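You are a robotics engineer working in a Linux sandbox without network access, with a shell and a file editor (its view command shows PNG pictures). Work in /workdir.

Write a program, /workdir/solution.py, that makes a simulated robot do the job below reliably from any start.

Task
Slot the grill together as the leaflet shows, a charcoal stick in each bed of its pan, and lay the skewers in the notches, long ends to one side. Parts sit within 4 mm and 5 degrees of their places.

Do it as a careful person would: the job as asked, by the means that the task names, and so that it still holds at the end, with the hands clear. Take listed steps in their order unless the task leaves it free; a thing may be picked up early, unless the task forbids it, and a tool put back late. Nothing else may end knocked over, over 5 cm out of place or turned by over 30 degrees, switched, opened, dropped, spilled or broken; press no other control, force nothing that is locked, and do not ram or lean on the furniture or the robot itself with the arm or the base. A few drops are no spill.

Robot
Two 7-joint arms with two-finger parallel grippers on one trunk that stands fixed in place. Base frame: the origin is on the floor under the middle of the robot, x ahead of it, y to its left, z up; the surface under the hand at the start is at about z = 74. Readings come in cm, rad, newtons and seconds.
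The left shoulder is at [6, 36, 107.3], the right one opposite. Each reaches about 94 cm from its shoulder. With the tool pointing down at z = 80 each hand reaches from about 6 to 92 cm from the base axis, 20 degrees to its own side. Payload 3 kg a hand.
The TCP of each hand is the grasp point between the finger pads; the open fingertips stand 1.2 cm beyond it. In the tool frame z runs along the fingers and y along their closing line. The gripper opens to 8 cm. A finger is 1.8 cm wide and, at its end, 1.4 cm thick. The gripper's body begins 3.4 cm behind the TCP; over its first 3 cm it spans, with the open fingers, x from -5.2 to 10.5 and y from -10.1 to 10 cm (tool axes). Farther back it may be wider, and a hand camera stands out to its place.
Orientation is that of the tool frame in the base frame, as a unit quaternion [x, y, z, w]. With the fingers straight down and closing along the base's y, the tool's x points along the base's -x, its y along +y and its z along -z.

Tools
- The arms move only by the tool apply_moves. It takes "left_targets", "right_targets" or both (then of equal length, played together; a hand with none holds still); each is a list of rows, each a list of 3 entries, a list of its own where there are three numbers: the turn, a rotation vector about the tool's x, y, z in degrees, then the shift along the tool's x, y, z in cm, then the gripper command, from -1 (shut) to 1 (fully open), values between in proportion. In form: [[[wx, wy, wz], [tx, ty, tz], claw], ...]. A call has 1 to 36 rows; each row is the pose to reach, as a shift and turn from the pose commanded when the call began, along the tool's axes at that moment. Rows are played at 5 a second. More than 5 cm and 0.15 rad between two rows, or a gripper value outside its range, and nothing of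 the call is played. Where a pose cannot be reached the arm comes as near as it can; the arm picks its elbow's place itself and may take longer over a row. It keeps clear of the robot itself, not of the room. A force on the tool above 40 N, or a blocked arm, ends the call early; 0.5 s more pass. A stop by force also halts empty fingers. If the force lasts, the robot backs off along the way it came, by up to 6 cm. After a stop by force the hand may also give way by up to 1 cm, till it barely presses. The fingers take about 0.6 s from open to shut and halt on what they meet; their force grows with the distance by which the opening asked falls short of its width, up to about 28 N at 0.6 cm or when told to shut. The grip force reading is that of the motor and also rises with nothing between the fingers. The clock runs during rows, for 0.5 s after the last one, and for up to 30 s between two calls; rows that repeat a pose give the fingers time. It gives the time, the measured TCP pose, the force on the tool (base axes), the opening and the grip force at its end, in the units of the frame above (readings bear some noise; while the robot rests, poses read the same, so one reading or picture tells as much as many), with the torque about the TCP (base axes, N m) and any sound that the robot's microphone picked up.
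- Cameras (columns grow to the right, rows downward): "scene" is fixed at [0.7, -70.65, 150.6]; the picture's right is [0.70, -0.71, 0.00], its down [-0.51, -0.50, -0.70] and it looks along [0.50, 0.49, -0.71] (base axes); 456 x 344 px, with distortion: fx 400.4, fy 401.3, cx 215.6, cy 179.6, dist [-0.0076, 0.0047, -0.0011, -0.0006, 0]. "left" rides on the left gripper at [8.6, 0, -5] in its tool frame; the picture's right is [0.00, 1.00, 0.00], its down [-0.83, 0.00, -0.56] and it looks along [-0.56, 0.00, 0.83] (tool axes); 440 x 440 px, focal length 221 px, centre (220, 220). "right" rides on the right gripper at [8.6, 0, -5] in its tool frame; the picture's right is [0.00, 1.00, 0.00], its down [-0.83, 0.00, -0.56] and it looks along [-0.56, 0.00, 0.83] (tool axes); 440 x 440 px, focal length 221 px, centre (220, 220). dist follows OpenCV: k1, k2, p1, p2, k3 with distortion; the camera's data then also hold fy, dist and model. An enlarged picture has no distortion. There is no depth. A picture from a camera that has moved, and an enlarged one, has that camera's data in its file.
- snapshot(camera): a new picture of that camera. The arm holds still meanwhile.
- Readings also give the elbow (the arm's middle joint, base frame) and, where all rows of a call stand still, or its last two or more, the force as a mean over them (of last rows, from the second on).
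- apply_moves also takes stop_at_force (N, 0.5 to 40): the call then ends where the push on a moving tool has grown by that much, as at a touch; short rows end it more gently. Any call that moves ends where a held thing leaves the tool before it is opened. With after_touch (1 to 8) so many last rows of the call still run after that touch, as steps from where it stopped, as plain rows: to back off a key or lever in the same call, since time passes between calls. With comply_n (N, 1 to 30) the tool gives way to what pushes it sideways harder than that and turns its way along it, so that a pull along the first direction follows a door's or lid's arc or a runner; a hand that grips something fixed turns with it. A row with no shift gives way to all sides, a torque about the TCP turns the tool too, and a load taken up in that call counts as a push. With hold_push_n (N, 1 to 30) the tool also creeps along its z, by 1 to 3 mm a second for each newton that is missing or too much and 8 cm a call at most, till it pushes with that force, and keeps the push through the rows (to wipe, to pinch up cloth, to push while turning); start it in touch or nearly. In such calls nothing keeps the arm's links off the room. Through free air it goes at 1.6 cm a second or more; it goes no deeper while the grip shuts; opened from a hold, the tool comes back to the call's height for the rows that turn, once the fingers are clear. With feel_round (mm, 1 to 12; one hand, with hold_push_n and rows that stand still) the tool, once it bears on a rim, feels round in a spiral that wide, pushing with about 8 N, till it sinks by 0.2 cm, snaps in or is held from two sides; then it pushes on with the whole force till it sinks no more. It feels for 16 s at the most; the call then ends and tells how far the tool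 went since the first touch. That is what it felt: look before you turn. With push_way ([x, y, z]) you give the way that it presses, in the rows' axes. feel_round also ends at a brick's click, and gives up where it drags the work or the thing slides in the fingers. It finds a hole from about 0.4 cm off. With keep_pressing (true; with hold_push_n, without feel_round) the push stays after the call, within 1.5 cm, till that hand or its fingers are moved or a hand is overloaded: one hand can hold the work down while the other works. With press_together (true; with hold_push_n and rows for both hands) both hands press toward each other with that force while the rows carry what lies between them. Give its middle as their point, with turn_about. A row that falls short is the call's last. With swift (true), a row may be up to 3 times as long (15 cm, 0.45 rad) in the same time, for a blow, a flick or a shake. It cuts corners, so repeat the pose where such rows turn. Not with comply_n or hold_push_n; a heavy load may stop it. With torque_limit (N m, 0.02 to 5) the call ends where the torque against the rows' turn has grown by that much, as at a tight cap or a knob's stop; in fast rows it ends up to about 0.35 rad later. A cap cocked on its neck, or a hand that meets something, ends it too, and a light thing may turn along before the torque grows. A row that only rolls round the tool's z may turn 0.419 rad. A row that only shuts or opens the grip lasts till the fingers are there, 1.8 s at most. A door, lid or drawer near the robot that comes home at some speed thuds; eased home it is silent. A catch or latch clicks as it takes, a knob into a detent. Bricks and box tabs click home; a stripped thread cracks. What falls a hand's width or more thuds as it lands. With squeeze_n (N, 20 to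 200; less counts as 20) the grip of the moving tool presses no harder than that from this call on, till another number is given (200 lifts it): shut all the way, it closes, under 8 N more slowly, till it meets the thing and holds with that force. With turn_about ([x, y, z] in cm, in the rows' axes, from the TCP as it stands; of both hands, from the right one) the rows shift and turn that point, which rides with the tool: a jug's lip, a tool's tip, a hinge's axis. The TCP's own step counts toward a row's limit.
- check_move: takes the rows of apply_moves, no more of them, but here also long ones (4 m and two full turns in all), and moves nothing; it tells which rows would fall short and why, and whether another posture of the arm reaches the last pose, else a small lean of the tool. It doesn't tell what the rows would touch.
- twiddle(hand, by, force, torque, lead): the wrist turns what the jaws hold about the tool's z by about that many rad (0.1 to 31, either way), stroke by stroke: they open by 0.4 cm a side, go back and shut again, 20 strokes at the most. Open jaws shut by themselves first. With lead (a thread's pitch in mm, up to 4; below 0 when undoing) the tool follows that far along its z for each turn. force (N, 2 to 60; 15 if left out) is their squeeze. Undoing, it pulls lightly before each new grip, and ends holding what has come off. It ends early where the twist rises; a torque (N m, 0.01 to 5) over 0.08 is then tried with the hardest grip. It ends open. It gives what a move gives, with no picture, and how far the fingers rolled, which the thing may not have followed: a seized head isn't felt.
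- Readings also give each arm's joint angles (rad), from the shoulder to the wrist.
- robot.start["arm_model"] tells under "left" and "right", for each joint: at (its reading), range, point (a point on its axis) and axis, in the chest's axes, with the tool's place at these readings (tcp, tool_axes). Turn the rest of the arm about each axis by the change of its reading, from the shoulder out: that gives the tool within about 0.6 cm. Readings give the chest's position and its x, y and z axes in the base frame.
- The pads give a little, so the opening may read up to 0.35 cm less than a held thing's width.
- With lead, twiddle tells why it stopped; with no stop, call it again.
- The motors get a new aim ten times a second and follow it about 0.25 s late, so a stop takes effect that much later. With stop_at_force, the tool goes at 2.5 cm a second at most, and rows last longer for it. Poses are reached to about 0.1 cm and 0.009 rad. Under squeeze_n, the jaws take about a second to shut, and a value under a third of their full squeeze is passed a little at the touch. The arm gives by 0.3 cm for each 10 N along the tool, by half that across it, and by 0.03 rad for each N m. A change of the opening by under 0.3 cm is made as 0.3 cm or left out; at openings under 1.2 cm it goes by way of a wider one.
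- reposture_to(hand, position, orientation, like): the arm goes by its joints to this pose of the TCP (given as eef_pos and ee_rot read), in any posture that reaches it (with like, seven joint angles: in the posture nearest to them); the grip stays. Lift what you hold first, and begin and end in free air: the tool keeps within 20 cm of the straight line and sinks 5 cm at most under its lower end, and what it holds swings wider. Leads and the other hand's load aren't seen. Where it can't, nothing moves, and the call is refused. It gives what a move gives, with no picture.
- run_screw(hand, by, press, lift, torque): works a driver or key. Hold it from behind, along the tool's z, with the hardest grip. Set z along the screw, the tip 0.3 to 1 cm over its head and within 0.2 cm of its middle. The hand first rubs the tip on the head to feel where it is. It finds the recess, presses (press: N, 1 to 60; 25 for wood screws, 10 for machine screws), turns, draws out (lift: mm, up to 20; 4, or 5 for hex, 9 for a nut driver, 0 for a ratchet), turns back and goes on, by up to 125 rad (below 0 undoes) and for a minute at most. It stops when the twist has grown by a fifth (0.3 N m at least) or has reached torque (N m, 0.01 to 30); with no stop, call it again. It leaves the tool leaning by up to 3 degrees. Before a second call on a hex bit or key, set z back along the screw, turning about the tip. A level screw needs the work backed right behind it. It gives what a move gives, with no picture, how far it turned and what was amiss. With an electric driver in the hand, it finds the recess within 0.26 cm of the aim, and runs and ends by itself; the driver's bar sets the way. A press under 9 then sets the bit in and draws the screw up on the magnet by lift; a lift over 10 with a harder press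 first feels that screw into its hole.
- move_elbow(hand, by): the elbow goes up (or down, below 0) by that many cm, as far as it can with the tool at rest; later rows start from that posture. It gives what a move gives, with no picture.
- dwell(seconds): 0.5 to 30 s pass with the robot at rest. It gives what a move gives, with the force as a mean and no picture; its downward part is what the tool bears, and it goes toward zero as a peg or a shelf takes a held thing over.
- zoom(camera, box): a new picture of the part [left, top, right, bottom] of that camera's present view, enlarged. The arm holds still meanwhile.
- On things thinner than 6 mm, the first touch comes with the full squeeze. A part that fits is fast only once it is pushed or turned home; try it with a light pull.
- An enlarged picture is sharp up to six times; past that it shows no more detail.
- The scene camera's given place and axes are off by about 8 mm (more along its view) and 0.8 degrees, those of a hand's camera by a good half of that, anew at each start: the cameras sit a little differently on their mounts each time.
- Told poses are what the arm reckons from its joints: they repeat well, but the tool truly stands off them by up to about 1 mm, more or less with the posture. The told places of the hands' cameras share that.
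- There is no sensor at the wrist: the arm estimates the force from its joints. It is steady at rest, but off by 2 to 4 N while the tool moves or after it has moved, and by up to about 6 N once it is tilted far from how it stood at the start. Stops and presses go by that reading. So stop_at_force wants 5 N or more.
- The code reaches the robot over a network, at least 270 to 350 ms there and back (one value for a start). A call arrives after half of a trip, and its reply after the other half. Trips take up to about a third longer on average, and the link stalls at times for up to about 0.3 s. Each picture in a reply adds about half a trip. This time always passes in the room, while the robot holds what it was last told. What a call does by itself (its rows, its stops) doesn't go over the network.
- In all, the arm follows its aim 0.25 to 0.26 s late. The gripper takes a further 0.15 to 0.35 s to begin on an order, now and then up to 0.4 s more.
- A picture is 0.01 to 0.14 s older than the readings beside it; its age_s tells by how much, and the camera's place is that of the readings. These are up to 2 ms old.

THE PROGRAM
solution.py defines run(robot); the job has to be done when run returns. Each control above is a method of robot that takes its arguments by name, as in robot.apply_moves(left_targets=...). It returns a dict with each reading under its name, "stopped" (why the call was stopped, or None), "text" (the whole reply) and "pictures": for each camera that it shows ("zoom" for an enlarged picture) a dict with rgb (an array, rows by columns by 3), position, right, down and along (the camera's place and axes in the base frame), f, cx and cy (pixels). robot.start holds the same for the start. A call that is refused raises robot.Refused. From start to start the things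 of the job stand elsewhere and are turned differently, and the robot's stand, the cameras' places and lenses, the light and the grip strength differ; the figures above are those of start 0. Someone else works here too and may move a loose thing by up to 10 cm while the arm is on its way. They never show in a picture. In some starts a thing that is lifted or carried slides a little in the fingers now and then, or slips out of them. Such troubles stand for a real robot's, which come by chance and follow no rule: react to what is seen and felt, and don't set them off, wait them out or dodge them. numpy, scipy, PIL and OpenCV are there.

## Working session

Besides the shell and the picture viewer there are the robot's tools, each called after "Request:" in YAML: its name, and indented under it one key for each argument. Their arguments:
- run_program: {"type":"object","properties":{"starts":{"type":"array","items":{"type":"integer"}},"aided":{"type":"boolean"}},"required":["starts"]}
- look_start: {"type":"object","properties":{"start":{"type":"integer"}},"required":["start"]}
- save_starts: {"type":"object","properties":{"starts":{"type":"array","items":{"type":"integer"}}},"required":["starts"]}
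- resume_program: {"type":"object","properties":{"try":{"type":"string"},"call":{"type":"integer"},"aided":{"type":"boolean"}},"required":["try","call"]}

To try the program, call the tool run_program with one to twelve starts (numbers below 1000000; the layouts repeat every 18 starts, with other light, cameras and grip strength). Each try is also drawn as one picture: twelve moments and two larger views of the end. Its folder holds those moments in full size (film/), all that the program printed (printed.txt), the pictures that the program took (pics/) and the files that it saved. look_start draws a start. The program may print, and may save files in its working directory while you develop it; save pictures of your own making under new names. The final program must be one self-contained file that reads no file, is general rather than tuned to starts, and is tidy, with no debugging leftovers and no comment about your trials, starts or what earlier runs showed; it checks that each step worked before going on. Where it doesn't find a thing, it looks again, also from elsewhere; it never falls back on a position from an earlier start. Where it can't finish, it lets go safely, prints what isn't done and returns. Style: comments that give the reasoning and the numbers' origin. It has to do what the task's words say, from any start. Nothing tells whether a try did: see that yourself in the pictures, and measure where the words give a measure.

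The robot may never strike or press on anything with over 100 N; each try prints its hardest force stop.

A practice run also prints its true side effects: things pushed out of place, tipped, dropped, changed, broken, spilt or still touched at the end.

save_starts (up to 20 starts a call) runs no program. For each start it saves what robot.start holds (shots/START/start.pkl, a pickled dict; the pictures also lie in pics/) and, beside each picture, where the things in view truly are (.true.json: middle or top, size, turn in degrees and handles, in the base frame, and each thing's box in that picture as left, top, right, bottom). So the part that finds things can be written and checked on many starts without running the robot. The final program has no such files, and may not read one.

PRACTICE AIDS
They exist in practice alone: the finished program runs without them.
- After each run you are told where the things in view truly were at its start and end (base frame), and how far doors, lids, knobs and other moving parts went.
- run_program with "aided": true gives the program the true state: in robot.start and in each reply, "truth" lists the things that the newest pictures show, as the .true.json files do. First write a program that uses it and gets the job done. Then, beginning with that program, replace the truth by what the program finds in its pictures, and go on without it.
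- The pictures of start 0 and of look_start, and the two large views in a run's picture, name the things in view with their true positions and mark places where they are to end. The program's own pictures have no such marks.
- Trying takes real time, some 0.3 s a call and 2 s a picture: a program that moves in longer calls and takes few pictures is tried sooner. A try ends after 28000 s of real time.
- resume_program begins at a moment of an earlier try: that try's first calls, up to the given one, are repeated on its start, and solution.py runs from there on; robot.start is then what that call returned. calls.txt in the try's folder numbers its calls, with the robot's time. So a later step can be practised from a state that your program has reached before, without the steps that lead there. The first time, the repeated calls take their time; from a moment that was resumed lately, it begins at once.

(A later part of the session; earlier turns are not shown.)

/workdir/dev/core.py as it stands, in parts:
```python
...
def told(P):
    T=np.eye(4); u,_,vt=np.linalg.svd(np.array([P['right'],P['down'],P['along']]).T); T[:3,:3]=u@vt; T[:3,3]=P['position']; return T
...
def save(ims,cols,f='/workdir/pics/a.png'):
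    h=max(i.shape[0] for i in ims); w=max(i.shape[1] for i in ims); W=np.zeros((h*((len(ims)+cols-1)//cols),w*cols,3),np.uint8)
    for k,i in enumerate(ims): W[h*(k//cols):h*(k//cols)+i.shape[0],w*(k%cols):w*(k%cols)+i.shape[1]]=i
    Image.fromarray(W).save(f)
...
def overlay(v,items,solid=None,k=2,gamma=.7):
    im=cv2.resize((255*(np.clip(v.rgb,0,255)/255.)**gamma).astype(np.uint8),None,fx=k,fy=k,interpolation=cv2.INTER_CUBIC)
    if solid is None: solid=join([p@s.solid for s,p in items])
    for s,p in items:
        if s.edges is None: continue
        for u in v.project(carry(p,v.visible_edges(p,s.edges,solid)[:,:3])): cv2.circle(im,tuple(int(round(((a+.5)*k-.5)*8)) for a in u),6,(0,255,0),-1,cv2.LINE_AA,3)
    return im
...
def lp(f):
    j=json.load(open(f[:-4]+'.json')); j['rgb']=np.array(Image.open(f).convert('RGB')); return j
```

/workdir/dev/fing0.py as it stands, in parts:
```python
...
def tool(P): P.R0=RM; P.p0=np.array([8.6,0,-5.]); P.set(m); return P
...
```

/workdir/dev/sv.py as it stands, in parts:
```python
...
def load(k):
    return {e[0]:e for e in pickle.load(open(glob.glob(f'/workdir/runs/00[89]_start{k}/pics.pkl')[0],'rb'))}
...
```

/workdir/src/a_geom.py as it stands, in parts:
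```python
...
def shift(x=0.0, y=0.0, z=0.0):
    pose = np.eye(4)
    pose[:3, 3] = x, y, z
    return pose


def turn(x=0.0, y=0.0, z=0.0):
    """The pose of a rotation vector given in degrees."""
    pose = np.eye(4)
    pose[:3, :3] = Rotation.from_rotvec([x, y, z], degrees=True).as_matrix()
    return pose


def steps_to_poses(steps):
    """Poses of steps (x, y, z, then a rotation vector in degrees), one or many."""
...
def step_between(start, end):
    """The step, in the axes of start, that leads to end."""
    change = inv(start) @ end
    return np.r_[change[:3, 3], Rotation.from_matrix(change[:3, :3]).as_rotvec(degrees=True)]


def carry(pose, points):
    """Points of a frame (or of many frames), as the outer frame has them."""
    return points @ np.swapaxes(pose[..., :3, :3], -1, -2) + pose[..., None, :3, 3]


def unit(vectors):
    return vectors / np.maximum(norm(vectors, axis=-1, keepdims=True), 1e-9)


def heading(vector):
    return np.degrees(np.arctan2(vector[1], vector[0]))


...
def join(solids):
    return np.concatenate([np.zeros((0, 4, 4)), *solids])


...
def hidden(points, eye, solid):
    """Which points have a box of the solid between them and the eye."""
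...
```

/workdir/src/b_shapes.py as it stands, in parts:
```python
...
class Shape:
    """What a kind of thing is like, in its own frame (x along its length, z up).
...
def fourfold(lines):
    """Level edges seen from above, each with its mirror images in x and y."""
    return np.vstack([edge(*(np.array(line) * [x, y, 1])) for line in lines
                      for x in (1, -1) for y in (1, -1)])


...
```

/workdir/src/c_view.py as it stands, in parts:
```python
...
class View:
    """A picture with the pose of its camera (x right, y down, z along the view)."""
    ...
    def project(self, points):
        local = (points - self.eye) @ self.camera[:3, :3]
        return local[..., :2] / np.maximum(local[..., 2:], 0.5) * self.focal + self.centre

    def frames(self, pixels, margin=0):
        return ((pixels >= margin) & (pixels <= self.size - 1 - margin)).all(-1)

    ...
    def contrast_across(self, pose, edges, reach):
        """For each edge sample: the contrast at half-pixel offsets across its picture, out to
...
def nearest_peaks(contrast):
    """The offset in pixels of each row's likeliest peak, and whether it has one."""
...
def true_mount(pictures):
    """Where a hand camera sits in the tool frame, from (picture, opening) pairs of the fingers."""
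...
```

View /workdir/start0/pics/000_scene.png

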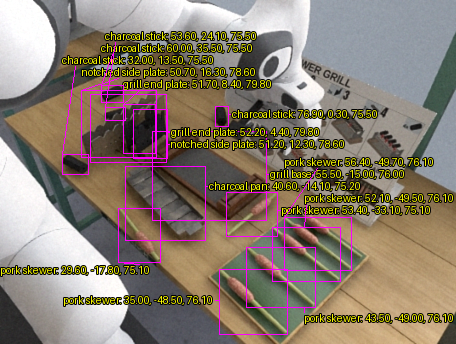

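```bash
cd /workdir; ls runs/004_start0 runs/004_start0/pics runs/006_start13 runs/006_start13/pics runs/007_start13/pics runs/003_start0/pics runs/002_start1/pics runs/005_start4/pics| tr '\n' ' '; echo; cat runs/006_start13/log.txt | cut -c1-220 | head -90
```

```text
runs/002_start1/pics: 000_left.json 000_left.png 000_right.json 000_right.png 000_scene.json 000_scene.png  runs/003_start0/pics: 000_left.json 000_left.png 000_right.json 000_right.png 000_scene.json 000_scene.png 004_right.json 004_right.png 005_zoom.json 005_zoom.png 006_zoom.json 006_zoom.png 007_zoom.json 007_zoom.png 008_zoom.json 008_zoom.png 010_scene.json 010_scene.png 011_zoom.json 011_zoom.png 012_zoom.json 012_zoom.png 013_zoom.json 013_zoom.png 014_zoom.json 014_zoom.png  runs/004_start0: calls.txt film film.png mount_left.npy mount_right.npy pics printed.txt solution.py  runs/004_start0/pics: 000_left.json 000_left.png 000_right.json 000_right.png 000_scene.json 000_scene.png 005_right.json 005_right.png 007_right.json 007_right.png 008_zoom.json 008_zoom.png 009_zoom.json 009_zoom.png 012_right.json 012_right.png 013_zoom.json 013_zoom.png 014_zoom.json 014_zoom.png 017_right.json 017_right.png 018_zoom.json 018_zoom.png 022_right.json 022_right.png 023_zoom.json 023_zoom.png 024_zoom.json 024_zoom.png 026_right.json 026_right.png 027_zoom.json 027_zoom.png 028_zoom.json 028_zoom.png 031_right.json 031_right.png 032_zoom.json 032_zoom.png 035_right.json 035_right.png 036_zoom.json 036_zoom.png 038_zoom.json 038_zoom.png 042_right.json 042_right.png 043_zoom.json 043_zoom.png 045_right.json 045_right.png 046_zoom.json 046_zoom.png 050_left.json 050_left.png 051_zoom.json 051_zoom.png 052_zoom.json 052_zoom.png 053_zoom.json 053_zoom.png 057_left.json 057_left.png 058_zoom.json 058_zoom.png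 061_left.json 061_left.png 062_zoom.json 062_zoom.png 064_left.json 064_left.png 065_zoom.json 065_zoom.png 068_left.json 068_left.png 069_zoom.json 069_zoom.png  runs/005_start4/pics: 000_left.json 000_left.png 000_right.json 000_right.png 000_scene.json 000_scene.png 005_left.json 005_left.png 006_zoom.json 006_zoom.png 007_zoom.json 007_zoom.png 008_zoom.json 008_zoom.png 009_zoom.json 009_zoom.png 013_zoom.json 013_zoom.png 016_zoom.json 016_zoom.png 021_zoom.json 021_zoom.png 025_zoom.json 025_zoom.png 029_zoom.json 029_zoom.png 032_zoom.json 032_zoom.png 036_zoom.json 036_zoom.png 040_zoom.json 040_zoom.png 043_zoom.json 043_zoom.png 047_zoom.json 047_zoom.png 051_zoom.json 051_zoom.png 055_right.json 055_right.png 056_zoom.json 056_zoom.png 057_zoom.json 057_zoom.png 058_zoom.json 058_zoom.png 059_zoom.json 059_zoom.png 063_zoom.json 063_zoom.png 067_zoom.json 067_zoom.png 072_zoom.json 072_zoom.png 076_zoom.json 076_zoom.png 079_zoom.json 079_zoom.png 083_zoom.json 083_zoom.png 087_zoom.json 087_zoom.png 091_zoom.json 091_zoom.png 094_zoom.json 094_zoom.png 098_zoom.json 098_zoom.png 101_zoom.json 101_zoom.png 108_zoom.json 108_zoom.png 109_zoom.json 109_zoom.png 114_zoom.json 114_zoom.png 115_zoom.json 115_zoom.png 120_zoom.json 120_zoom.png 121_zoom.json 121_zoom.png  runs/006_start13: calls.txt film film.png log.txt pics pics.pkl printed.txt solution.py  runs/006_start13/pics: 000_left.json 000_left.png 000_right.json 000_right.png 000_scene.json 000_scene.png 002_zoom.json 002_zoom.png 003_zoom.json 003_zoom.png 006_zoom.json 006_zoom.png 007_zoom.json 007_zoom.png 008_zoom.json 008_zoom.png 010_zoom.json 010_zoom.png 014_right.json 014_right.png 020_right.json 020_right.png 024_right.json 024_right.png 030_right.json 030_right.png 035_right.json 035_right.png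 042_right.json 042_right.png 046_right.json 046_right.png 053_right.json 053_right.png 058_right.json 058_right.png 064_right.json 064_right.png 068_right.json 068_right.png 075_right.json 075_right.png 080_right.json 080_right.png 086_right.json 086_right.png 090_right.json 090_right.png 096_right.json 096_right.png 102_left.json 102_left.png 108_left.json 108_left.png 112_left.json 112_left.png 118_left.json 118_left.png 124_right.json 124_right.png 130_right.json 130_right.png 133_right.json 133_right.png 139_right.json 139_right.png 144_right.json 144_right.png 149_right.json 149_right.png 153_right.json 153_right.png 159_right.json 159_right.png 163_right.json 163_right.png 169_right.json 169_right.png 172_right.json 172_right.png 178_right.json 178_right.png 182_right.json 182_right.png 188_right.json 188_right.png 191_right.json 191_right.png 197_right.json 197_right.png 201_zoom.json 201_zoom.png 203_zoom.json 203_zoom.png 205_right.json 205_right.png 206_zoom.json 206_zoom.png  runs/007_start13/pics: 000_left.json 000_left.png 000_right.json 000_right.png 000_scene.json 000_scene.png 012_zoom.json 012_zoom.png 014_zoom.json 014_zoom.png 015_right.json 015_right.png 019_zoom.json 019_zoom.png 033_zoom.json 033_zoom.png 035_zoom.json 035_zoom.png 036_right.json 036_right.png 040_zoom.json 040_zoom.png 053_zoom.json 053_zoom.png 056_zoom.json 056_zoom.png 057_right.json 057_right.png 060_zoom.json 060_zoom.png 075_scene.json 075_scene.png 077_scene.json 077_scene.png 083_right.json 083_right.png 
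t3 l [ 45.  45. 105.] err [ 0.1  -0.1  -0.01] [0. 0. 0.]  F [0.5, -0.3, -0.5] op 7.99 0.1 
t7 l [ 45.  45. 105.] err [-0.01 -0.02  0.  ] [0. 0. 0.]  F [0.6, 0.1, -0.3] op 0.0 21.8 
t11 r [ 48.73 -36.46 106.66] err [ 0.   -0.01  0.  ] [0. 0. 0.]  F [-0.5, 0.2, 0.4] op 0.0 24.9 
t14 r [60.  6. 97.] err [-0.01  0.07 -0.05] [-0.11  0.   -0.11]  F [0.4, -0.4, -0.4] op 1.81 0.1 
t16 r [60.   6.  87.8] err [ 0.02 -0.02  0.04] [0. 0. 0.]  F [0.9, -1.0, 0.6] op 1.81 0.1 
t19 r [60.   6.  81.8] err [-0.04  0.04  0.01] [ 0.   -0.11  0.  ]  F [1.3, 0.4, 0.9] op 1.81 0.2 
t21 r [60.   6.  81.8] err [-0.04  0.02  0.03] [ 0.   -0.11  0.  ]  F [1.1, 0.4, 1.9] op 0.28 32.1 
t22 r [60.   6.  84.8] err [ 0.01 -0.08 -0.01] [0. 0. 0.]  F [0.2, -0.1, -3.3] op 0.28 32.0 
t24 r [60.  6. 97.] err [-0.05 -0.01 -0.1 ] [0.   0.11 0.  ]  F [1.0, 0.3, -3.5] op 0.28 32.3 
t27 r [ 65.5 -27.5  97. ] err [-0.06  0.03  0.05] [ 0.11 -0.11  0.  ]  F [1.2, 1.4, -1.9] op 0.28 31.8 
t30 r [ 65.5 -27.5  86. ] err [-0.01  0.   -0.08] [0. 0. 0.]  F [0.0, 0.6, -2.0] op 0.28 32.1 
t33 r [ 65.5 -27.5  83.2] err [0.06 0.   0.01] [ 0.   -0.11  0.  ]  F [1.0, 0.8, -1.6] op 0.28 32.0 
t34 r [ 65.5 -27.5  82.1] err [0.06 0.07 1.04] [ 0.   -0.11  0.  ] stopped in row 5 (right hand): the force on the tool changed by as much as was asked; the commanded pose now lies on the row's line, as far along as the 
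t36 r [ 65.56 -27.43  83.14] err [-0.07 -0.13  0.01] [0. 0. 0.]  F [1.6, 0.2, 0.7] op 1.78 0.1 
t38 r [ 65.56 -27.43  89.14] err [-0.04 -0.05 -0.01] [0. 0. 0.]  F [0.1, -0.2, -0.3] op 1.78 0.2 
t40 r [ 65.5 -27.5  97. ] err [-0.03 -0.05 -0.15] [0.   0.11 0.  ]  F [0.6, -0.3, -0.3] op 1.78 0.0 
t42 r [60. 10. 97.] err [ 0.03 -0.04 -0.13] [-0.23  0.   -0.11]  F [0.4, -1.3, -0.5] op 1.78 0.0 
t45 r [60.  10.  87.8] err [ 0.01 -0.07 -0.01] [ 0.    0.11 -0.11]  F [1.0, 0.0, 0.1] op 1.78 0.0 
t48 r [60.  10.  81.8] err [-0.1  -0.05  0.  ] [0.   0.11 0.  ]  F [0.6, 0.2, 1.6] op 1.78 0.0 
t50 r [60.  10.  81.8] err [-0.11 -0.03  0.02] [0.11 0.11 0.  ]  F [0.5, 0.8, 1.7] op 0.28 31.8 
t52 r [60.  10.  84.8] err [-0.08 -0.09  0.01] [ 0.    0.11 -0.11]  F [1.4, -0.1, -2.8] op 0.28 31.7 
t53 r [60. 10. 97.] err [-0.01 -0.14 -0.02] [-0.11  0.23 -0.11]  F [1.3, 0.1, -2.4] op 0.28 31.5 
t55 r [65.5 -2.5 97. ] err [-0.04 -0.08  0.01] [0.   0.11 0.  ]  F [0.0, 1.1, -2.6] op 0.28 31.4 
t57 r [65.5 -2.5 86. ] err [-0.02 -0.14  0.03] [ 0.    0.   -0.11]  F [-0.4, 0.3, -1.6] op 0.28 31.8 
t60 r [65.5 -2.5 83.2] err [-0.04 -0.06  0.  ] [0.   0.11 0.  ]  F [1.0, -0.2, -1.6] op 0.28 31.8 
t63 r [65.5 -2.5 82.1] err [-0.04 -0.04  0.5 ] [-0.11  0.11  0.  ] stopped in row 9 (right hand): the force on the tool changed by as much as was asked; the commanded pose now lies on the row's line, as far along as the 
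t65 r [65.46 -2.54 82.6 ] err [-0.04 -0.05  0.  ] [ 0.11 -0.   -0.  ]  F [0.8, 0.8, -0.1] op 1.78 0.1 
t67 r [65.46 -2.54 88.6 ] err [-0.03 -0.1  -0.07] [0. 0. 0.]  F [0.3, 0.5, -0.1] op 1.78 0.0 
t68 r [65.5 -2.5 97. ] err [-0.01 -0.08 -0.04] [ 0.11 -0.   -0.11]  F [1.0, 0.5, 0.2] op 1.78 0.0 
t72 r [ 45.05 -15.    97.  ] err [-0.05 -0.15 -0.01] [ 0.24 -0.08 -0.32]  F [1.0, 0.6, 0.1] op 2.09 0.1 
t73 r [ 45.05 -15.    82.25] err [-0.04 -0.08 -0.04] [ 0.08  0.08 -0.  ]  F [0.6, -0.4, 0.2] op 2.09 0.1 
t77 r [ 45.05 -15.    76.25] err [-0.03 -0.04  0.13] [ 0.  0. -0.]  F [-0.6, 0.2, 4.3] op 2.06 0.0 
t79 r [ 45.05 -15.    76.25] err [ 0.03 -0.03  0.11] [ 0.08 -0.08 -0.16]  F [1.5, 0.2, 3.9] op 0.29 32.2 
t80 r [ 45.05 -15.    79.25] err [-0.03 -0.07 -0.04] [ 0.16  0.   -0.  ] stopped in row 3 (right hand): the held thing left the tool; the commanded pose is now the measured one F [0.9, 0.3, -1.2] op 0.0 25.0 ['stopped in
t82 r [ 45.05 -15.    97.  ] err [-0.08  0.04 -0.03] [-0.08 -0.08 -0.16]  F [0.4, 0.7, -0.4] op 0.0 24.6 
t84 r [ 61.55 -15.    97.  ] err [-0.01  0.05 -0.06] [ 0.  0. -0.]  F [-0.8, -0.5, 0.4] op 0.0 25.1 
t86 r [ 61.55 -15.    89.15] err [-0.04  0.02 -0.06] [ 0.  0. -0.]  F [0.4, -0.4, 0.1] op 0.0 25.0 
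t91 r [ 61.55 -15.    83.25] err [0.04 0.04 0.04] [ 0.08 -0.08 -0.  ]  F [-0.2, 0.8, 0.9] op 0.0 24.4 
t94 r [ 61.55 -15.    82.15] err [-0.02 -0.03  0.02] [ 0.   -0.16 -0.  ]  F [-0.6, 1.4, -0.7] op 0.0 24.9 
t96 r [ 61.55 -15.    82.15] err [-0.01 -0.02  0.03] [ 0.   -0.16 -0.  ]  F [-0.7, 1.4, -0.6] op 1.2 0.1 
t98 r [ 61.55 -15.    88.15] err [-0.04 -0.01  0.  ] [ 0.  0. -0.]  F [-0.3, 0.1, 0.0] op 1.2 0.0 
t99 r [ 61.55 -15.    97.  ] err [-0.02  0.02 -0.04] [ 0.08 -0.08 -0.  ]  F [0.8, 0.3, -1.3] op 1.2 0.1 
t101 r [71.2  5.2 97. ] err [-0.06  0.04  0.03] [-0.02  0.16  0.02]  F [0.5, -0.6, 0.6] op 5.19 0.1 
t103 r [71.2  5.2 81.9] err [-0.05  0.    0.  ] [0.16 0.02 0.02]  F [0.8, 1.6, 0.0] op 5.19 0.0 
t107 r [71.2  5.2 75.9] err [0.06 0.14 1.01] [0.79 0.25 0.09] stopped in row 6 (right hand): the force on the tool changed by as much as was asked; the commanded pose now lies on the row's line, as far along as the tool 
t109 r [71.26  5.34 76.91] err [ 0.1  -0.03  1.04] [-0.83 -0.66 -0.33]  F [-1.6, 0.3, 16.7] op 1.95 30.9 
t111 r [71.2  5.2 78.9] err [-0.08 -0.1  -0.64] [0.13 0.34 0.  ] stopped in row 1 (right hand): the held thing left the tool; the commanded pose is now the measured one F [-1.2, -1.3, 2.8] op 0.0 24.7 ['stopped in row 1 
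t112 r [71.2  5.2 97. ] err [ 0.01  0.08 -0.03] [0. 0. 0.]  F [0.8, -0.1, 0.0] op 0.0 25.6 
t116 r [ 65.5 -23.5  97. ] err [-0.06  0.05  0.01] [ 0.23 -0.23  0.23]  F [1.3, -0.4, -0.4] op 0.0 24.8 
t118 r [ 65.5  -23.5   86.45] err [ 0.02  0.06 -0.03] [ 0.23 -0.11  0.11]  F [1.1, 0.2, 0.8] op 0.0 24.9 
t122 r [ 65.5  -23.5   83.05] err [ 0.05  0.05 -0.06] [ 0.23 -0.11  0.11]  F [0.4, 0.3, 1.6] op 0.0 24.2 
t124 r [ 65.5  -23.5   82.25] err [0.09 0.08 0.01] [ 0.23 -0.23  0.11]  F [-0.1, -0.9, 1.4] op 0.0 24.3 
t126 r [ 65.5  -23.5   82.25] err [0.08 0.08 0.02] [ 0.23 -0.23  0.11]  F [0.0, -0.8, 1.4] op 4.0 0.1 
t127 r [ 65.5  -23.5   88.25] err [-0.02  0.03 -0.04] [ 0.23 -0.23  0.11]  F [-0.2, -0.2, -0.8] op 4.0 0.0 
t129 r [ 65.5 -23.5  97. ] err [-0.01  0.08 -0.05] [ 0.23 -0.23  0.11]  F [0.8, 0.5, -1.0] op 4.0 0.0 
t131 r [ 45. -40. 100.] err [ 0.09  0.07 -0.07] [ 0.34 -0.34  0.11]  F [1.6, 0.9, 0.0] op 4.0 0.1 
t133 l [60.3 32.9 97. ] err [-0.06 -0.11  0.05] [0.15 0.33 0.14]  F [0.5, 0.8, 0.6] op 5.24 0.1 
t134 l [60.3 32.9 81.9] err [-0.02 -0.01  0.03] [0.14 0.21 0.26]  F [1.4, -0.3, -0.3] op 5.24 0.1 
t138 l [60.3 32.9 75.9] err [-0.04 -0.01 -0.03] [0.14 0.21 0.26]  F [0.4, -0.7, -0.4] op 5.24 0.0 
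t140 l [60.3 32.9 75.9] err [-0.04  0.   -0.03] [0.14 0.21 0.26]  F [0.5, -0.5, -0.4] op 3.32 32.0 
t141 l [60.3 32.9 78.9] err [ 0.01 -0.05 -0.04] [0.14 0.21 0.26]  F [0.6, -0.1, -0.2] op 3.32 32.2 
t143 l [60.3 32.9 97. ] err [-0.07 -0.03 -0.03] [0.14 0.21 0.26]  F [1.3, -0.5, -0.4] op 3.32 32.6 
t147 l [ 65.5 -12.1  97. ] err [-0.04 -0.01  0.01] [ 0.23 -0.23 -0.34]  F [0.3, -1.3, -0.9] op 3.32 32.3 
t149 l [ 65.5  -12.1   86.45] err [-0.01 -0.05  0.03] [ 0.11 -0.23  0.11]  F [1.3, 0.0, 0.6] op 3.32 32.1 
t153 l [ 65.5  -12.1   83.05] err [-0.08 -0.02 -0.01] [ 0.11 -0.11  0.11]  F [1.0, -0.8, 0.1] op 3.32 32.0 
t155 l [ 65.5  -12.1   82.25] err [-0.01 -0.05  0.  ] [ 0.11 -0.11  0.11]  F [1.5, -1.3, -0.4] op 3.32 32.1 
t157 l [ 65.5  -12.1   82.25] err [-0.01 -0.05  0.02] [ 0.11 -0.11  0.11]  F [1.5, -1.4, 0.2] op 4.02 0.0 
t158 l [ 65.5  -12.1   88.25] err [-0.02 -0.05 -0.04] [ 0.11 -0.11  0.11]  F [0.7, -1.1, -0.5] op 4.02 0.0 
t160 l [ 65.5 -12.1  97. ] err [-0.07 -0.06 -0.07] [ 0.11 -0.11  0.11]  F [0.1, -0.5, 0.6] op 4.02 0.0 
t165 l [ 45.  45. 105.] err [ 0.06 -0.08 -0.02] [0.   0.11 0.  ]  F [0.7, -0.3, 0.1] op 4.02 0.1 
t168 r [60. 14. 97.] err [ 0.07  0.07 -0.07] [-0.23  0.   -0.23]  F [-0.4, -0.5, -1.0] op 1.81 0.0 
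t170 r [60.  14.  86.2] err [0.02 0.07 0.01] [ 0.   -0.11 -0.11]  F [1.0, 0.8, -0.5] op 1.81 0.1 
t173 r [60.  14.  80.2] err [ 0.01  0.09 -0.03] [ 0.   -0.11 -0.11]  F [-0.2, -1.4, 1.2] op 1.81 0.1 
t175 r [60.  14.  80.2] err [ 0.01  0.04 -0.02] [-0.11 -0.11 -0.11]  F [0.1, -1.9, 2.6] op 0.29 32.0 
t176 r [60.  14.  83.2] err [ 0.03  0.03 -0.09] [ 0.    0.   -0.11]  F [0.9, 0.0, -5.7] op 0.29 31.8 
t178 r [60. 14. 97.] err [ 0.01  0.08 -0.04] [ 0.    0.   -0.11]  F [0.3, -0.3, -4.0] op 0.29 32.1 
t182 r [ 70. -15.  97.] err [-0.03  0.04  0.  ] [0.16 0.   0.16]  F [0.3, -0.3, -4.6] op 0.29 31.9 
t183 r [ 70. -15.  92.] err [ 0.1   0.1  -0.01] [ 0.   -0.16  0.32]  F [-0.2, -0.1, -4.0] op 0.29 32.5 
t188 r [ 70.  -15.   86.6] err [ 0.04  0.07 -0.01] [0.   0.   0.16]  F [0.3, 0.7, -3.6] op 0.29 31.9 
t191 r [ 70.  -15.   85.5] err [0.07 0.07 0.5 ] [0.   0.   0.16] stopped in row 10 (right hand): the force on the tool changed by as much as was asked; the commanded pose now lies on the row's line, as far along as the t
t193 r [ 70.07 -14.93  86.  ] err [0. 0. 0.] [0. 0. 0.]  F [0.3, -0.1, 0.2] op 1.81 0.0 
t194 r [ 70.07 -14.93  92.  ] err [-0.04  0.05 -0.04] [0. 0. 0.]  F [0.2, -0.2, -0.4] op 1.81 0.0 
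t196 r [ 70. -15.  97.] err [ 0.02 -0.03 -0.07] [0.   0.   0.16]  F [0.5, 0.5, -0.7] op 1.81 0.0 
t199 r [60. 18. 97.] err [-0.05  0.06 -0.02] [-0.11  0.   -0.23]  F [0.3, -0.5, -0.8] op 1.81 0.1 
t201 r [60.  18.  86.2] err [0.02 0.06 0.  ] [-0.11  0.   -0.34]  F [0.9, 0.8, 0.5] op 1.81 0.2 
t204 r [60.  18.  80.2] err [ 0.1   0.01 -0.06] [-0.23  0.   -0.34]  F [0.1, 0.4, 1.5] op 1.81 0.2 
t206 r [60.  18.  80.2] err [ 0.11  0.02 -0.02] [-0.11  0.   -0.34]  F [0.3, 0.9, 1.7] op 0.29 32.3 
t208 r [60.  18.  83.2] err [ 0.04 -0.02 -0.11] [-0.23  0.11 -0.34]  F [0.2, 0.2, -4.9] op 0.29 32.1 
t209 r [60. 18. 97.] err [ 0.01 -0.01 -0.08] [-0.23  0.11 -0.34]  F [1.0, -0.2, -4.5] op 0.29 32.1 
t213 r [ 61. -15.  97.] err [-0.03  0.04 -0.03] [0.   0.   0.08]  F [0.1, 0.3, -4.0] op 0.29 32.2 
```

```bash
cd /workdir; cat > dev/pan1.py <<'E'
exec(open('/workdir/dev/core.py').read())
D='/workdir/runs/004_start0/pics/'
M,s=true_mount([(lp(D+f'{n:03d}_right.png'),8.01) for n in (0,7,12,22,26,42,45)])
print(s, step_between(CAMERA_MOUNT,M))
V=[]
for n in (23,24,27,28,32):
    P=lp(D+f'{n:03d}_zoom.png'); tool=told(P)@inv(CAMERA_MOUNT); V.append(View(P,tool@M)); print(n,V[-1].eye,P['f'])
pickle.dump(V,open('/workdir/dev/panviews.pkl','wb'))
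save([(255*(v.rgb/255)**.7).astype(np.uint8) for v in V],3)
E
python dev/pan1.py
```

```text
0.9417989417989417 [ 0.21  0.11 -0.54  0.4  -0.03  0.23]
23 [ 40.64 -13.94  97.63] 324.7
24 [ 40.64 -13.95  97.63] 695.7
27 [ 26.86 -13.96  95.33] 324.7
28 [ 26.87 -13.95  95.33] 695.7
32 [ 39.19 -40.34  90.11] 487.0
```

View /workdir/pics/a.png

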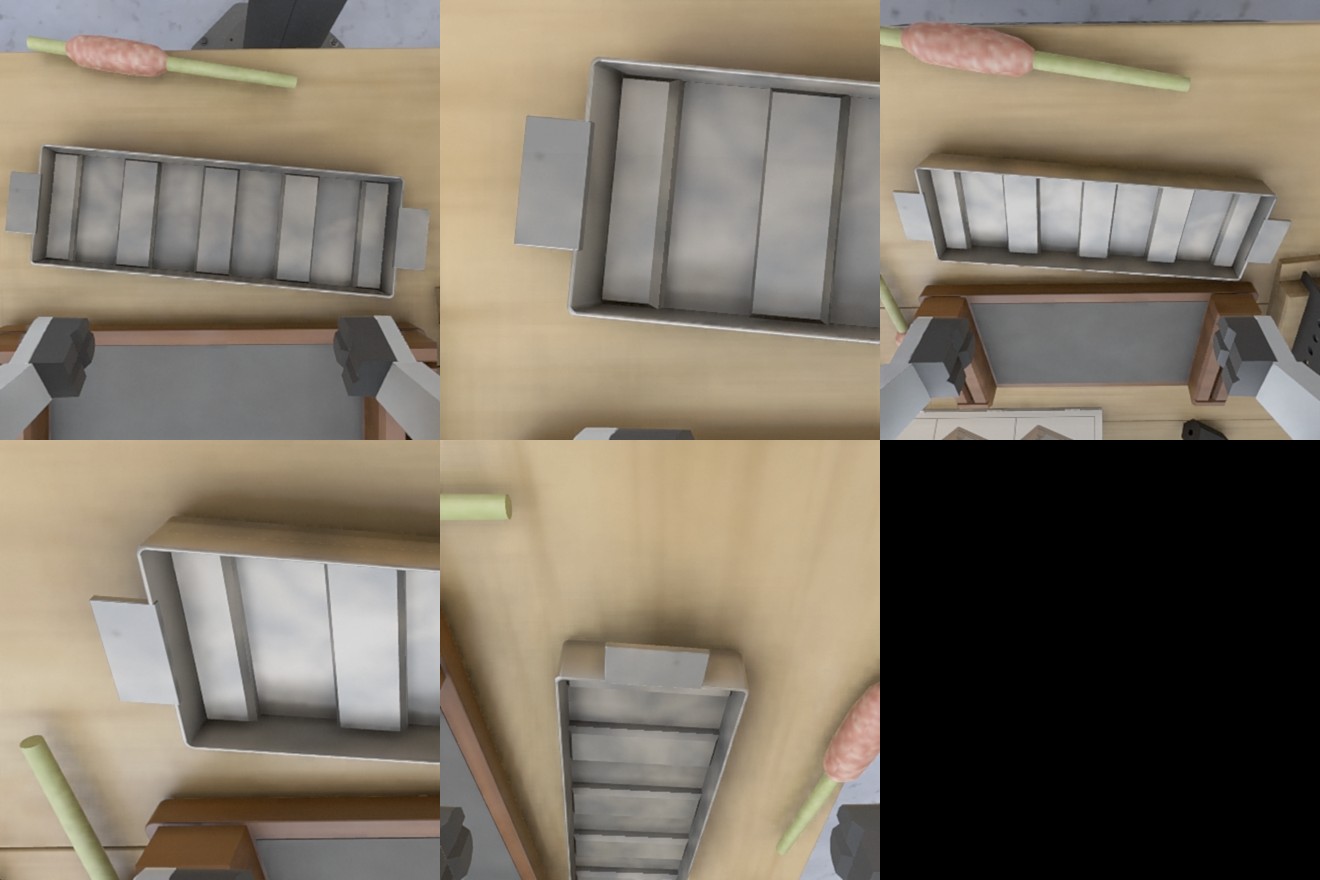

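```bash
cd /workdir; cat > dev/pan2.py <<'E'
exec(open('/workdir/dev/core.py').read())
V=pickle.load(open('/workdir/dev/panviews.pkl','rb'))
names='a b h tx tw tz t0 r0 r1 r2 r3 rz ry'.split()
p=np.array([12,4,2.4,13.8,2,2.4,11.85,1.15,4.65,6.9,10.3,1.15,3.7])
def lines(p):
    a,b,h,tx,tw,tz,t0,r0,r1,r2,r3,rz,ry=p
    return [((0,b,h),(11.7,b,h)),((a,2.2,h),(a,3.7,h)),((tx,0,tz),(tx,1.9,tz)),((12.2,tw,tz),(13.7,tw,tz)),((t0,0,tz),(t0,1.9,tz))]+[((x,0,rz),(x,3.3,rz)) for x in (r0,r1,r2,r3)]
pose=shift(40.6,-14.1,74)@turn(z=-96)
solid=PAN.solid
E0=fourfold(lines(p))
for it in range(12):
    A=[];y=[];W=[]
    for v in V:
        E=fourfold(lines(p)); E2=np.c_[E,np.arange(len(E))]
        placed=carry(pose,E[:,:3]); ok=v.frames(v.project(placed),5)&~hidden(placed,v.eye,pose@box(12,0.05,(0,2.3),shift(y=3.9)))&~hidden(placed,v.eye,pose@box(12,0.05,(0,2.3),shift(y=-3.9)))
        c,r=v.contrast_across(pose,E[ok],4); o,f=nearest_peaks(c)
        px=v.project(placed[ok]); al=unit(v.project(carry(pose,E[ok,:3]+.01*E[ok,3:6]))-px); ac=al[:,::-1]*[-1,1]
        J=np.array([((v.project(carry(pose,fourfold(lines(p+.001*e))[ok,:3]))-px)*ac).sum(1)/.001 for e in np.eye(len(p))]).T
        A.append(np.c_[r[:,[0,1,5]],J][f]); y.append(o[f])
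    A=np.vstack(A); y=np.concatenate(y); s=np.zeros(A.shape[1])
    for _ in range(8):
        w=1/(.5+(y-A@s)**2); s=np.linalg.solve(A.T@(A*w[:,None])+np.eye(len(s))*1,A.T@(w*y))
    pose=pose@steps_to_poses([s[0],s[1],0,0,0,s[2]]); p+=s[3:]
print(dict(zip(names,p.round(2).tolist())),pose[:3,3],heading(pose[:3,0]),np.mean(abs(y)<1))
S=Shape('p',solid,fourfold(lines(p)))
save([overlay(V[i],[(S,pose)],solid=join([]),k=1.5) for i in (1,3,4,2)],2)
E
python dev/pan2.py
```

```text
{'a': 11.76, 'b': 3.96, 'h': 2.49, 'tx': 13.74, 'tw': 1.99, 'tz': 2.41, 't0': 11.76, 'r0': 1.11, 'r1': 4.47, 'r2': 6.77, 'r3': 10.05, 'rz': 1.13, 'ry': 3.7} [ 40.57 -14.23  74.  ] -95.6498531001333 0.9055441478439425
```

View /workdir/pics/a.png

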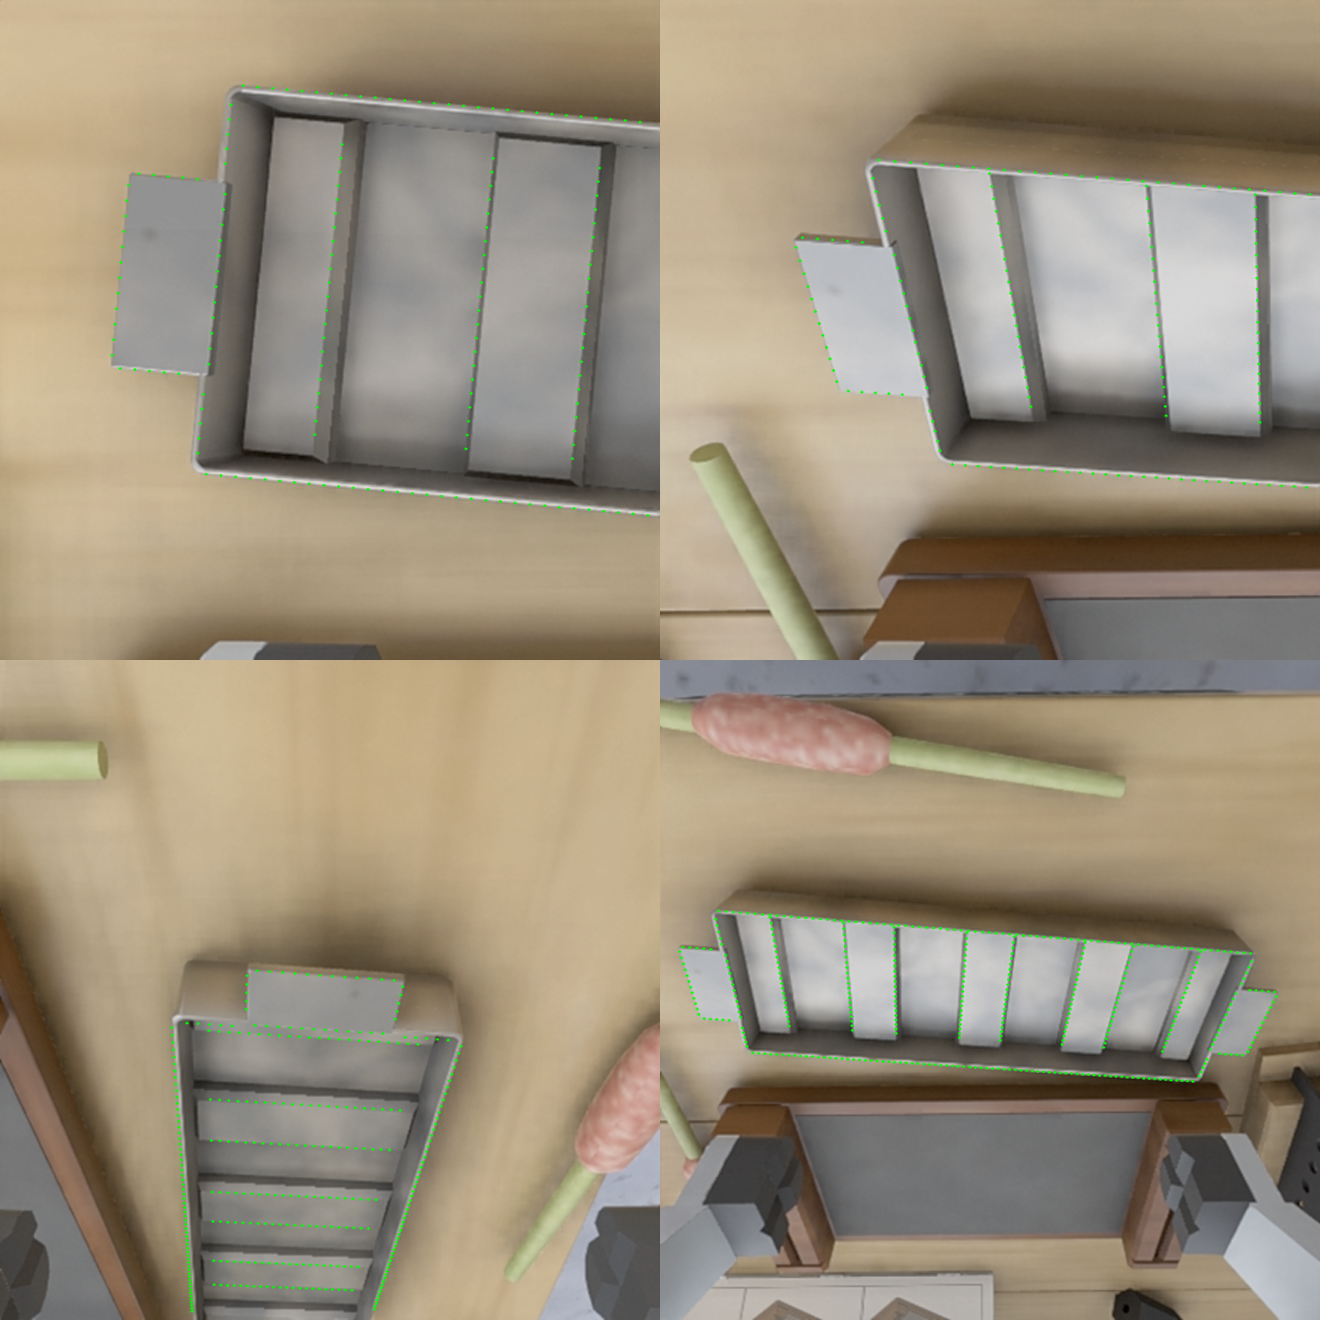

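```bash
cd /workdir; python - <<'E'
import pickle,numpy as np
s=pickle.load(open('shots/0/start.pkl','rb'))
print([k for k in s])
for h in ('left','right'):
    m=s['arm_model'][h]
    for k,v in m.items():
        if isinstance(v,list) and v and isinstance(v[0],dict):
            for j in v: print(h,j)
        else: print(h,k,v)
E
cut -c1-170 runs/007_start13/log.txt | tail -22; tail -c 2600 runs/007_start13/printed.txt; echo; tail -c 2600 runs/006_start13/printed.txt; head -c 600 runs/007_start13/calls.txt
```

```text
['stopped', 'text', 'time', 'left_eef_pos', 'left_ee_rot', 'left_contact_force', 'left_torque', 'left_opening', 'left_gripper_force', 'left_joint angles', 'left_elbow', 'right_eef_pos', 'right_ee_rot', 'right_contact_force', 'right_torque', 'right_opening', 'right_gripper_force', 'right_joint angles', 'right_elbow', 'chest position', 'chest axes', 'pictures', 'arm_model']
left at [0.42743, 0.54088, 0.04276, 1.46032, -0.02304, 1.13987, 0.47264]
left range [[-2.86234, 2.86234], [-1.72788, 1.72788], [-2.86234, 2.86234], [0.10472, 3.03687], [-2.86234, 2.86234], [-0.57596, 3.12414], [-3.64774, 2.07694]]
left point [[6.0, 36.0, 0.0], [6.0, 36.0, 0.0], [20.81, 29.25, 27.09], [27.09, 26.0, 22.85], [61.29, 8.67, 14.34], [61.29, 8.67, 14.34], [69.13, 4.64, 3.65]]
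left axis [[0.0, 0.0, -1.0], [0.4145, 0.91, 0.0], [-0.4686, 0.2135, -0.8573], [0.4475, 0.894, -0.022], [-0.8087, 0.4151, 0.4167], [0.4562, 0.8899, -0.001], [-0.0005, 0.0014, 1.0]]
left slides [False, False, False, False, False, False, False]
left tcp [69.14, 4.63, -6.35]
left tool_axes [[-1.0, 0.0011, -0.0005], [0.0011, 1.0, -0.0014], [0.0005, -0.0014, -1.0]]
right at [0.01344, -0.20193, -0.00314, 2.44119, -0.00122, 0.90251, 0.0103]
right range [[-2.86234, 2.86234], [-1.72788, 1.72788], [-2.86234, 2.86234], [0.10472, 3.03687], [-2.86234, 2.86234], [-0.57596, 3.12414], [-3.64774, 2.07694]]
right point [[6.0, -36.0, 0.0], [6.0, -36.0, 0.0], [-0.34, -36.08, 30.96], [7.75, -36.0, 32.61], [42.99, -35.62, 15.29], [42.99, -35.62, 15.29], [51.79, -35.53, 4.59]]
right axis [[0.0, 0.0, 1.0], [-0.0134, 0.9999, 0.0], [-0.2005, -0.0027, 0.9797], [-0.0104, 0.9999, 0.0006], [0.7848, 0.0086, -0.6198], [-0.0111, 0.9999, -0.0003], [-0.0001, -0.0003, -1.0]]
right slides [False, False, False, False, False, False, False]
right tcp [51.79, -35.53, -5.41]
right tool_axes [[-1.0, -0.0008, 0.0001], [-0.0008, 1.0, -0.0003], [-0.0001, -0.0003, -1.0]]
t74 r [ 45.05 -15.    75.9 ] err [ 0.05 -0.02  0.45] [-0.08 -0.08 -0.08] stopped in row 12 (right hand): the force on the tool changed by as much as was asked; the comman
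t75 r [ 45.1  -15.02  76.47] err [-0.02  0.04  0.  ] [-0.08  0.08 -0.  ]  F [-0.2, -0.3, 0.7] op 1.99 0.1 
t77 r [ 45.1  -15.02  76.47] err [-0.04  0.04 -0.01] [ 0.08 -0.08  0.08]  F [-0.3, 0.7, 0.9] op 0.28 31.7 
t80 r [ 45.1  -15.02  77.97] err [-0.03 -0.05  0.02] [ 0.    0.32 -0.  ]  F [-0.4, -0.5, -3.3] op 0.28 31.7 
t83 r [ 45.1  -15.02  82.97] err [ 0.   -0.01  0.  ] [ 0.    0.32 -0.  ]  F [0.6, 0.9, -3.1] op 0.28 32.1 
t85 r [ 37.1  -15.02  82.97] err [-0.12 -0.05  0.06] [ 0.08  0.24 -0.  ]  F [1.4, 0.2, -2.3] op 0.28 31.7 
t87 r [ 45.1  -15.02  82.97] err [-0.02  0.   -0.01] [0.   0.32 0.08]  F [-0.1, 0.2, -3.1] op 0.28 32.1 
t91 r [ 45.1  -15.02  76.47] err [-0.03  0.02  0.08] [ 0.08  0.08 -0.08]  F [-0.9, -0.1, 0.2] op 0.28 32.1 
t93 r [ 45.1  -15.02  76.47] err [-0.04  0.02  0.05] [ 0.08  0.08 -0.08]  F [-0.2, 0.3, 0.8] op 1.97 0.0 
t95 r [ 45.1  -15.02  82.47] err [-0.08 -0.01  0.01] [ 0.08  0.08 -0.08]  F [0.5, 0.2, -0.8] op 1.97 0.0 
t99 l [ 45.  45. 105.] err [ 0.08 -0.14  0.05] [0.11 0.   0.23]  F [1.2, 0.1, 0.3] op 7.99 0.0 
t102 r [ 65.5 -27.5  86. ] err [-0.06 -0.1  -0.12] [0.34 0.46 0.34]  F [0.1, 0.9, 0.6] op 4.98 0.2 
t106 r [ 65.5 -27.5  77.1] err [-0.06 -0.03 -0.09] [0.34 0.34 0.  ]  F [1.0, 0.8, 0.1] op 4.98 0.1 
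t108 r [ 65.5 -27.5  77.1] err [-0.06 -0.02 -0.11] [0.11 0.34 0.  ]  F [1.0, 1.2, -0.1] op 3.6 32.3 
t111 r [ 69.5 -27.5  77.1] err [-0.15  0.02 -0.14] [0.11 0.34 1.03]  F [-6.2, -0.9, 1.9] op 3.63 31.9 
t114 r [ 69.5 -30.   77.1] err [ 0.01  0.15 -0.12] [0.11 0.34 0.23]  F [0.0, 4.4, 0.5] op 3.6 32.1 
t117 r [ 69.5 -30.   79.1] err [-0.02 -0.1  -0.14] [-0.11  0.34  0.  ]  F [1.0, 0.2, -8.1] op 3.63 32.3 
t121 r [ 75.  -27.   79.1] err [ 0.02  0.   -0.17] [ 0.26  0.32 -0.2 ]  F [-0.1, -0.3, -9.3] op 3.63 31.9 
t124 r [ 75.  -27.   77.1] err [ 0.01 -0.06  0.03] [ 1.07  1.18 -0.31]  F [-0.2, -0.1, -5.2] op 3.63 32.4 
t126 r [ 75.  -27.   77.1] err [-0.05 -0.03 -0.11] [0.11 0.03 0.17]  F [0.8, 0.0, 0.4] op 5.03 0.0 
t127 r [ 75.  -27.   87.1] err [-0.07 -0.06 -0.18] [0.11 0.03 0.17]  F [1.3, 0.3, -0.1] op 5.03 0.1 
t129 r [ 59.79 -15.   101.29] err [-0.02 -0.05 -0.11] [0.15 0.28 0.21]  F [0.2, 0.2, -0.9] op 5.03 0.0 

1 3.1 s apply_moves
2 4.9 s apply_moves
3 7.1 s apply_moves
4 10.8 s apply_moves
5 14.3 s apply_moves
6 15.3 s apply_moves
7 17.3 s apply_moves
8 19.9 s apply_moves
9 20.2 s zoom
10 23.2 s apply_moves
11 23.5 s zoom
12 23.9 s snapshot
13 25.3 s apply_moves
14 27.5 s apply_moves
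15 27.8 s zoom
16 31.5 s apply_moves
17 33.4 s apply_moves
18 35.0 s apply_moves
19 38.2 s apply_moves
20 41.9 s apply_moves
21 45.5 s apply_moves
22 46.5 s apply_moves
23 48.5 s apply_moves
24 51.2 s apply_moves
25 51.5 s zoom
26 54.5 s apply_moves
27 54.8 s zoom
28 55.3 s snapshot
29 56.6 s apply_moves
30 58.8 s apply
```

```bash
cd /workdir; cat > dev/chk.py <<'E'
exec(open('/workdir/dev/core.py').read())
ims=[]
for k in range(18):
    s=pickle.load(open(f'shots/{k}/start.pkl','rb'))
    for h in ('left','right'):
        T=shift(*s[h+'_eef_pos']); T[:3,:3]=Rotation.from_quat(s[h+'_ee_rot']).as_matrix()
        P=s['pictures'][h]
        if k<3 or abs(step_between(T@CAMERA_MOUNT,told(P))).max()>.2 or 'dist' in P: print(k,h,step_between(T@CAMERA_MOUNT,told(P)),P['f'],P['cx'],P['cy'],P['rgb'].shape,[x for x in P if x not in('rgb',)], P['right'])
    ims.append(cv2.resize(s['pictures']['scene']['rgb'],(280,211),interpolation=cv2.INTER_AREA))
save(ims,5)
E
python dev/chk.py
```

```text
0 left [-0.01 -0.06 -0.03 -0.03 -0.02  0.01] 221.4 220.0 220.0 (440, 440, 3) ['position', 'right', 'down', 'along', 'f', 'cx', 'cy', 'age_s'] [ 0.  1. -0.]
0 right [-0.06  0.03 -0.09 -0.   -0.09 -0.01] 221.4 220.0 220.0 (440, 440, 3) ['position', 'right', 'down', 'along', 'f', 'cx', 'cy', 'age_s'] [-0.  1. -0.]
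1 left [ 0.01  0.02 -0.01  0.05 -0.07  0.11] 221.4 220.0 220.0 (440, 440, 3) ['position', 'right', 'down', 'along', 'f', 'cx', 'cy', 'age_s'] [0. 1. 0.]
1 right [ 0.08  0.09 -0.07 -0.   -0.04  0.06] 221.4 220.0 220.0 (440, 440, 3) ['position', 'right', 'down', 'along', 'f', 'cx', 'cy', 'age_s'] [0. 1. 0.]
2 left [ 0.02  0.01 -0.01 -0.02  0.02  0.03] 221.4 220.0 220.0 (440, 440, 3) ['position', 'right', 'down', 'along', 'f', 'cx', 'cy', 'age_s'] [0. 1. 0.]
2 right [ 0.07  0.09  0.03 -0.01  0.    0.06] 221.4 220.0 220.0 (440, 440, 3) ['position', 'right', 'down', 'along', 'f', 'cx', 'cy', 'age_s'] [0. 1. 0.]
```

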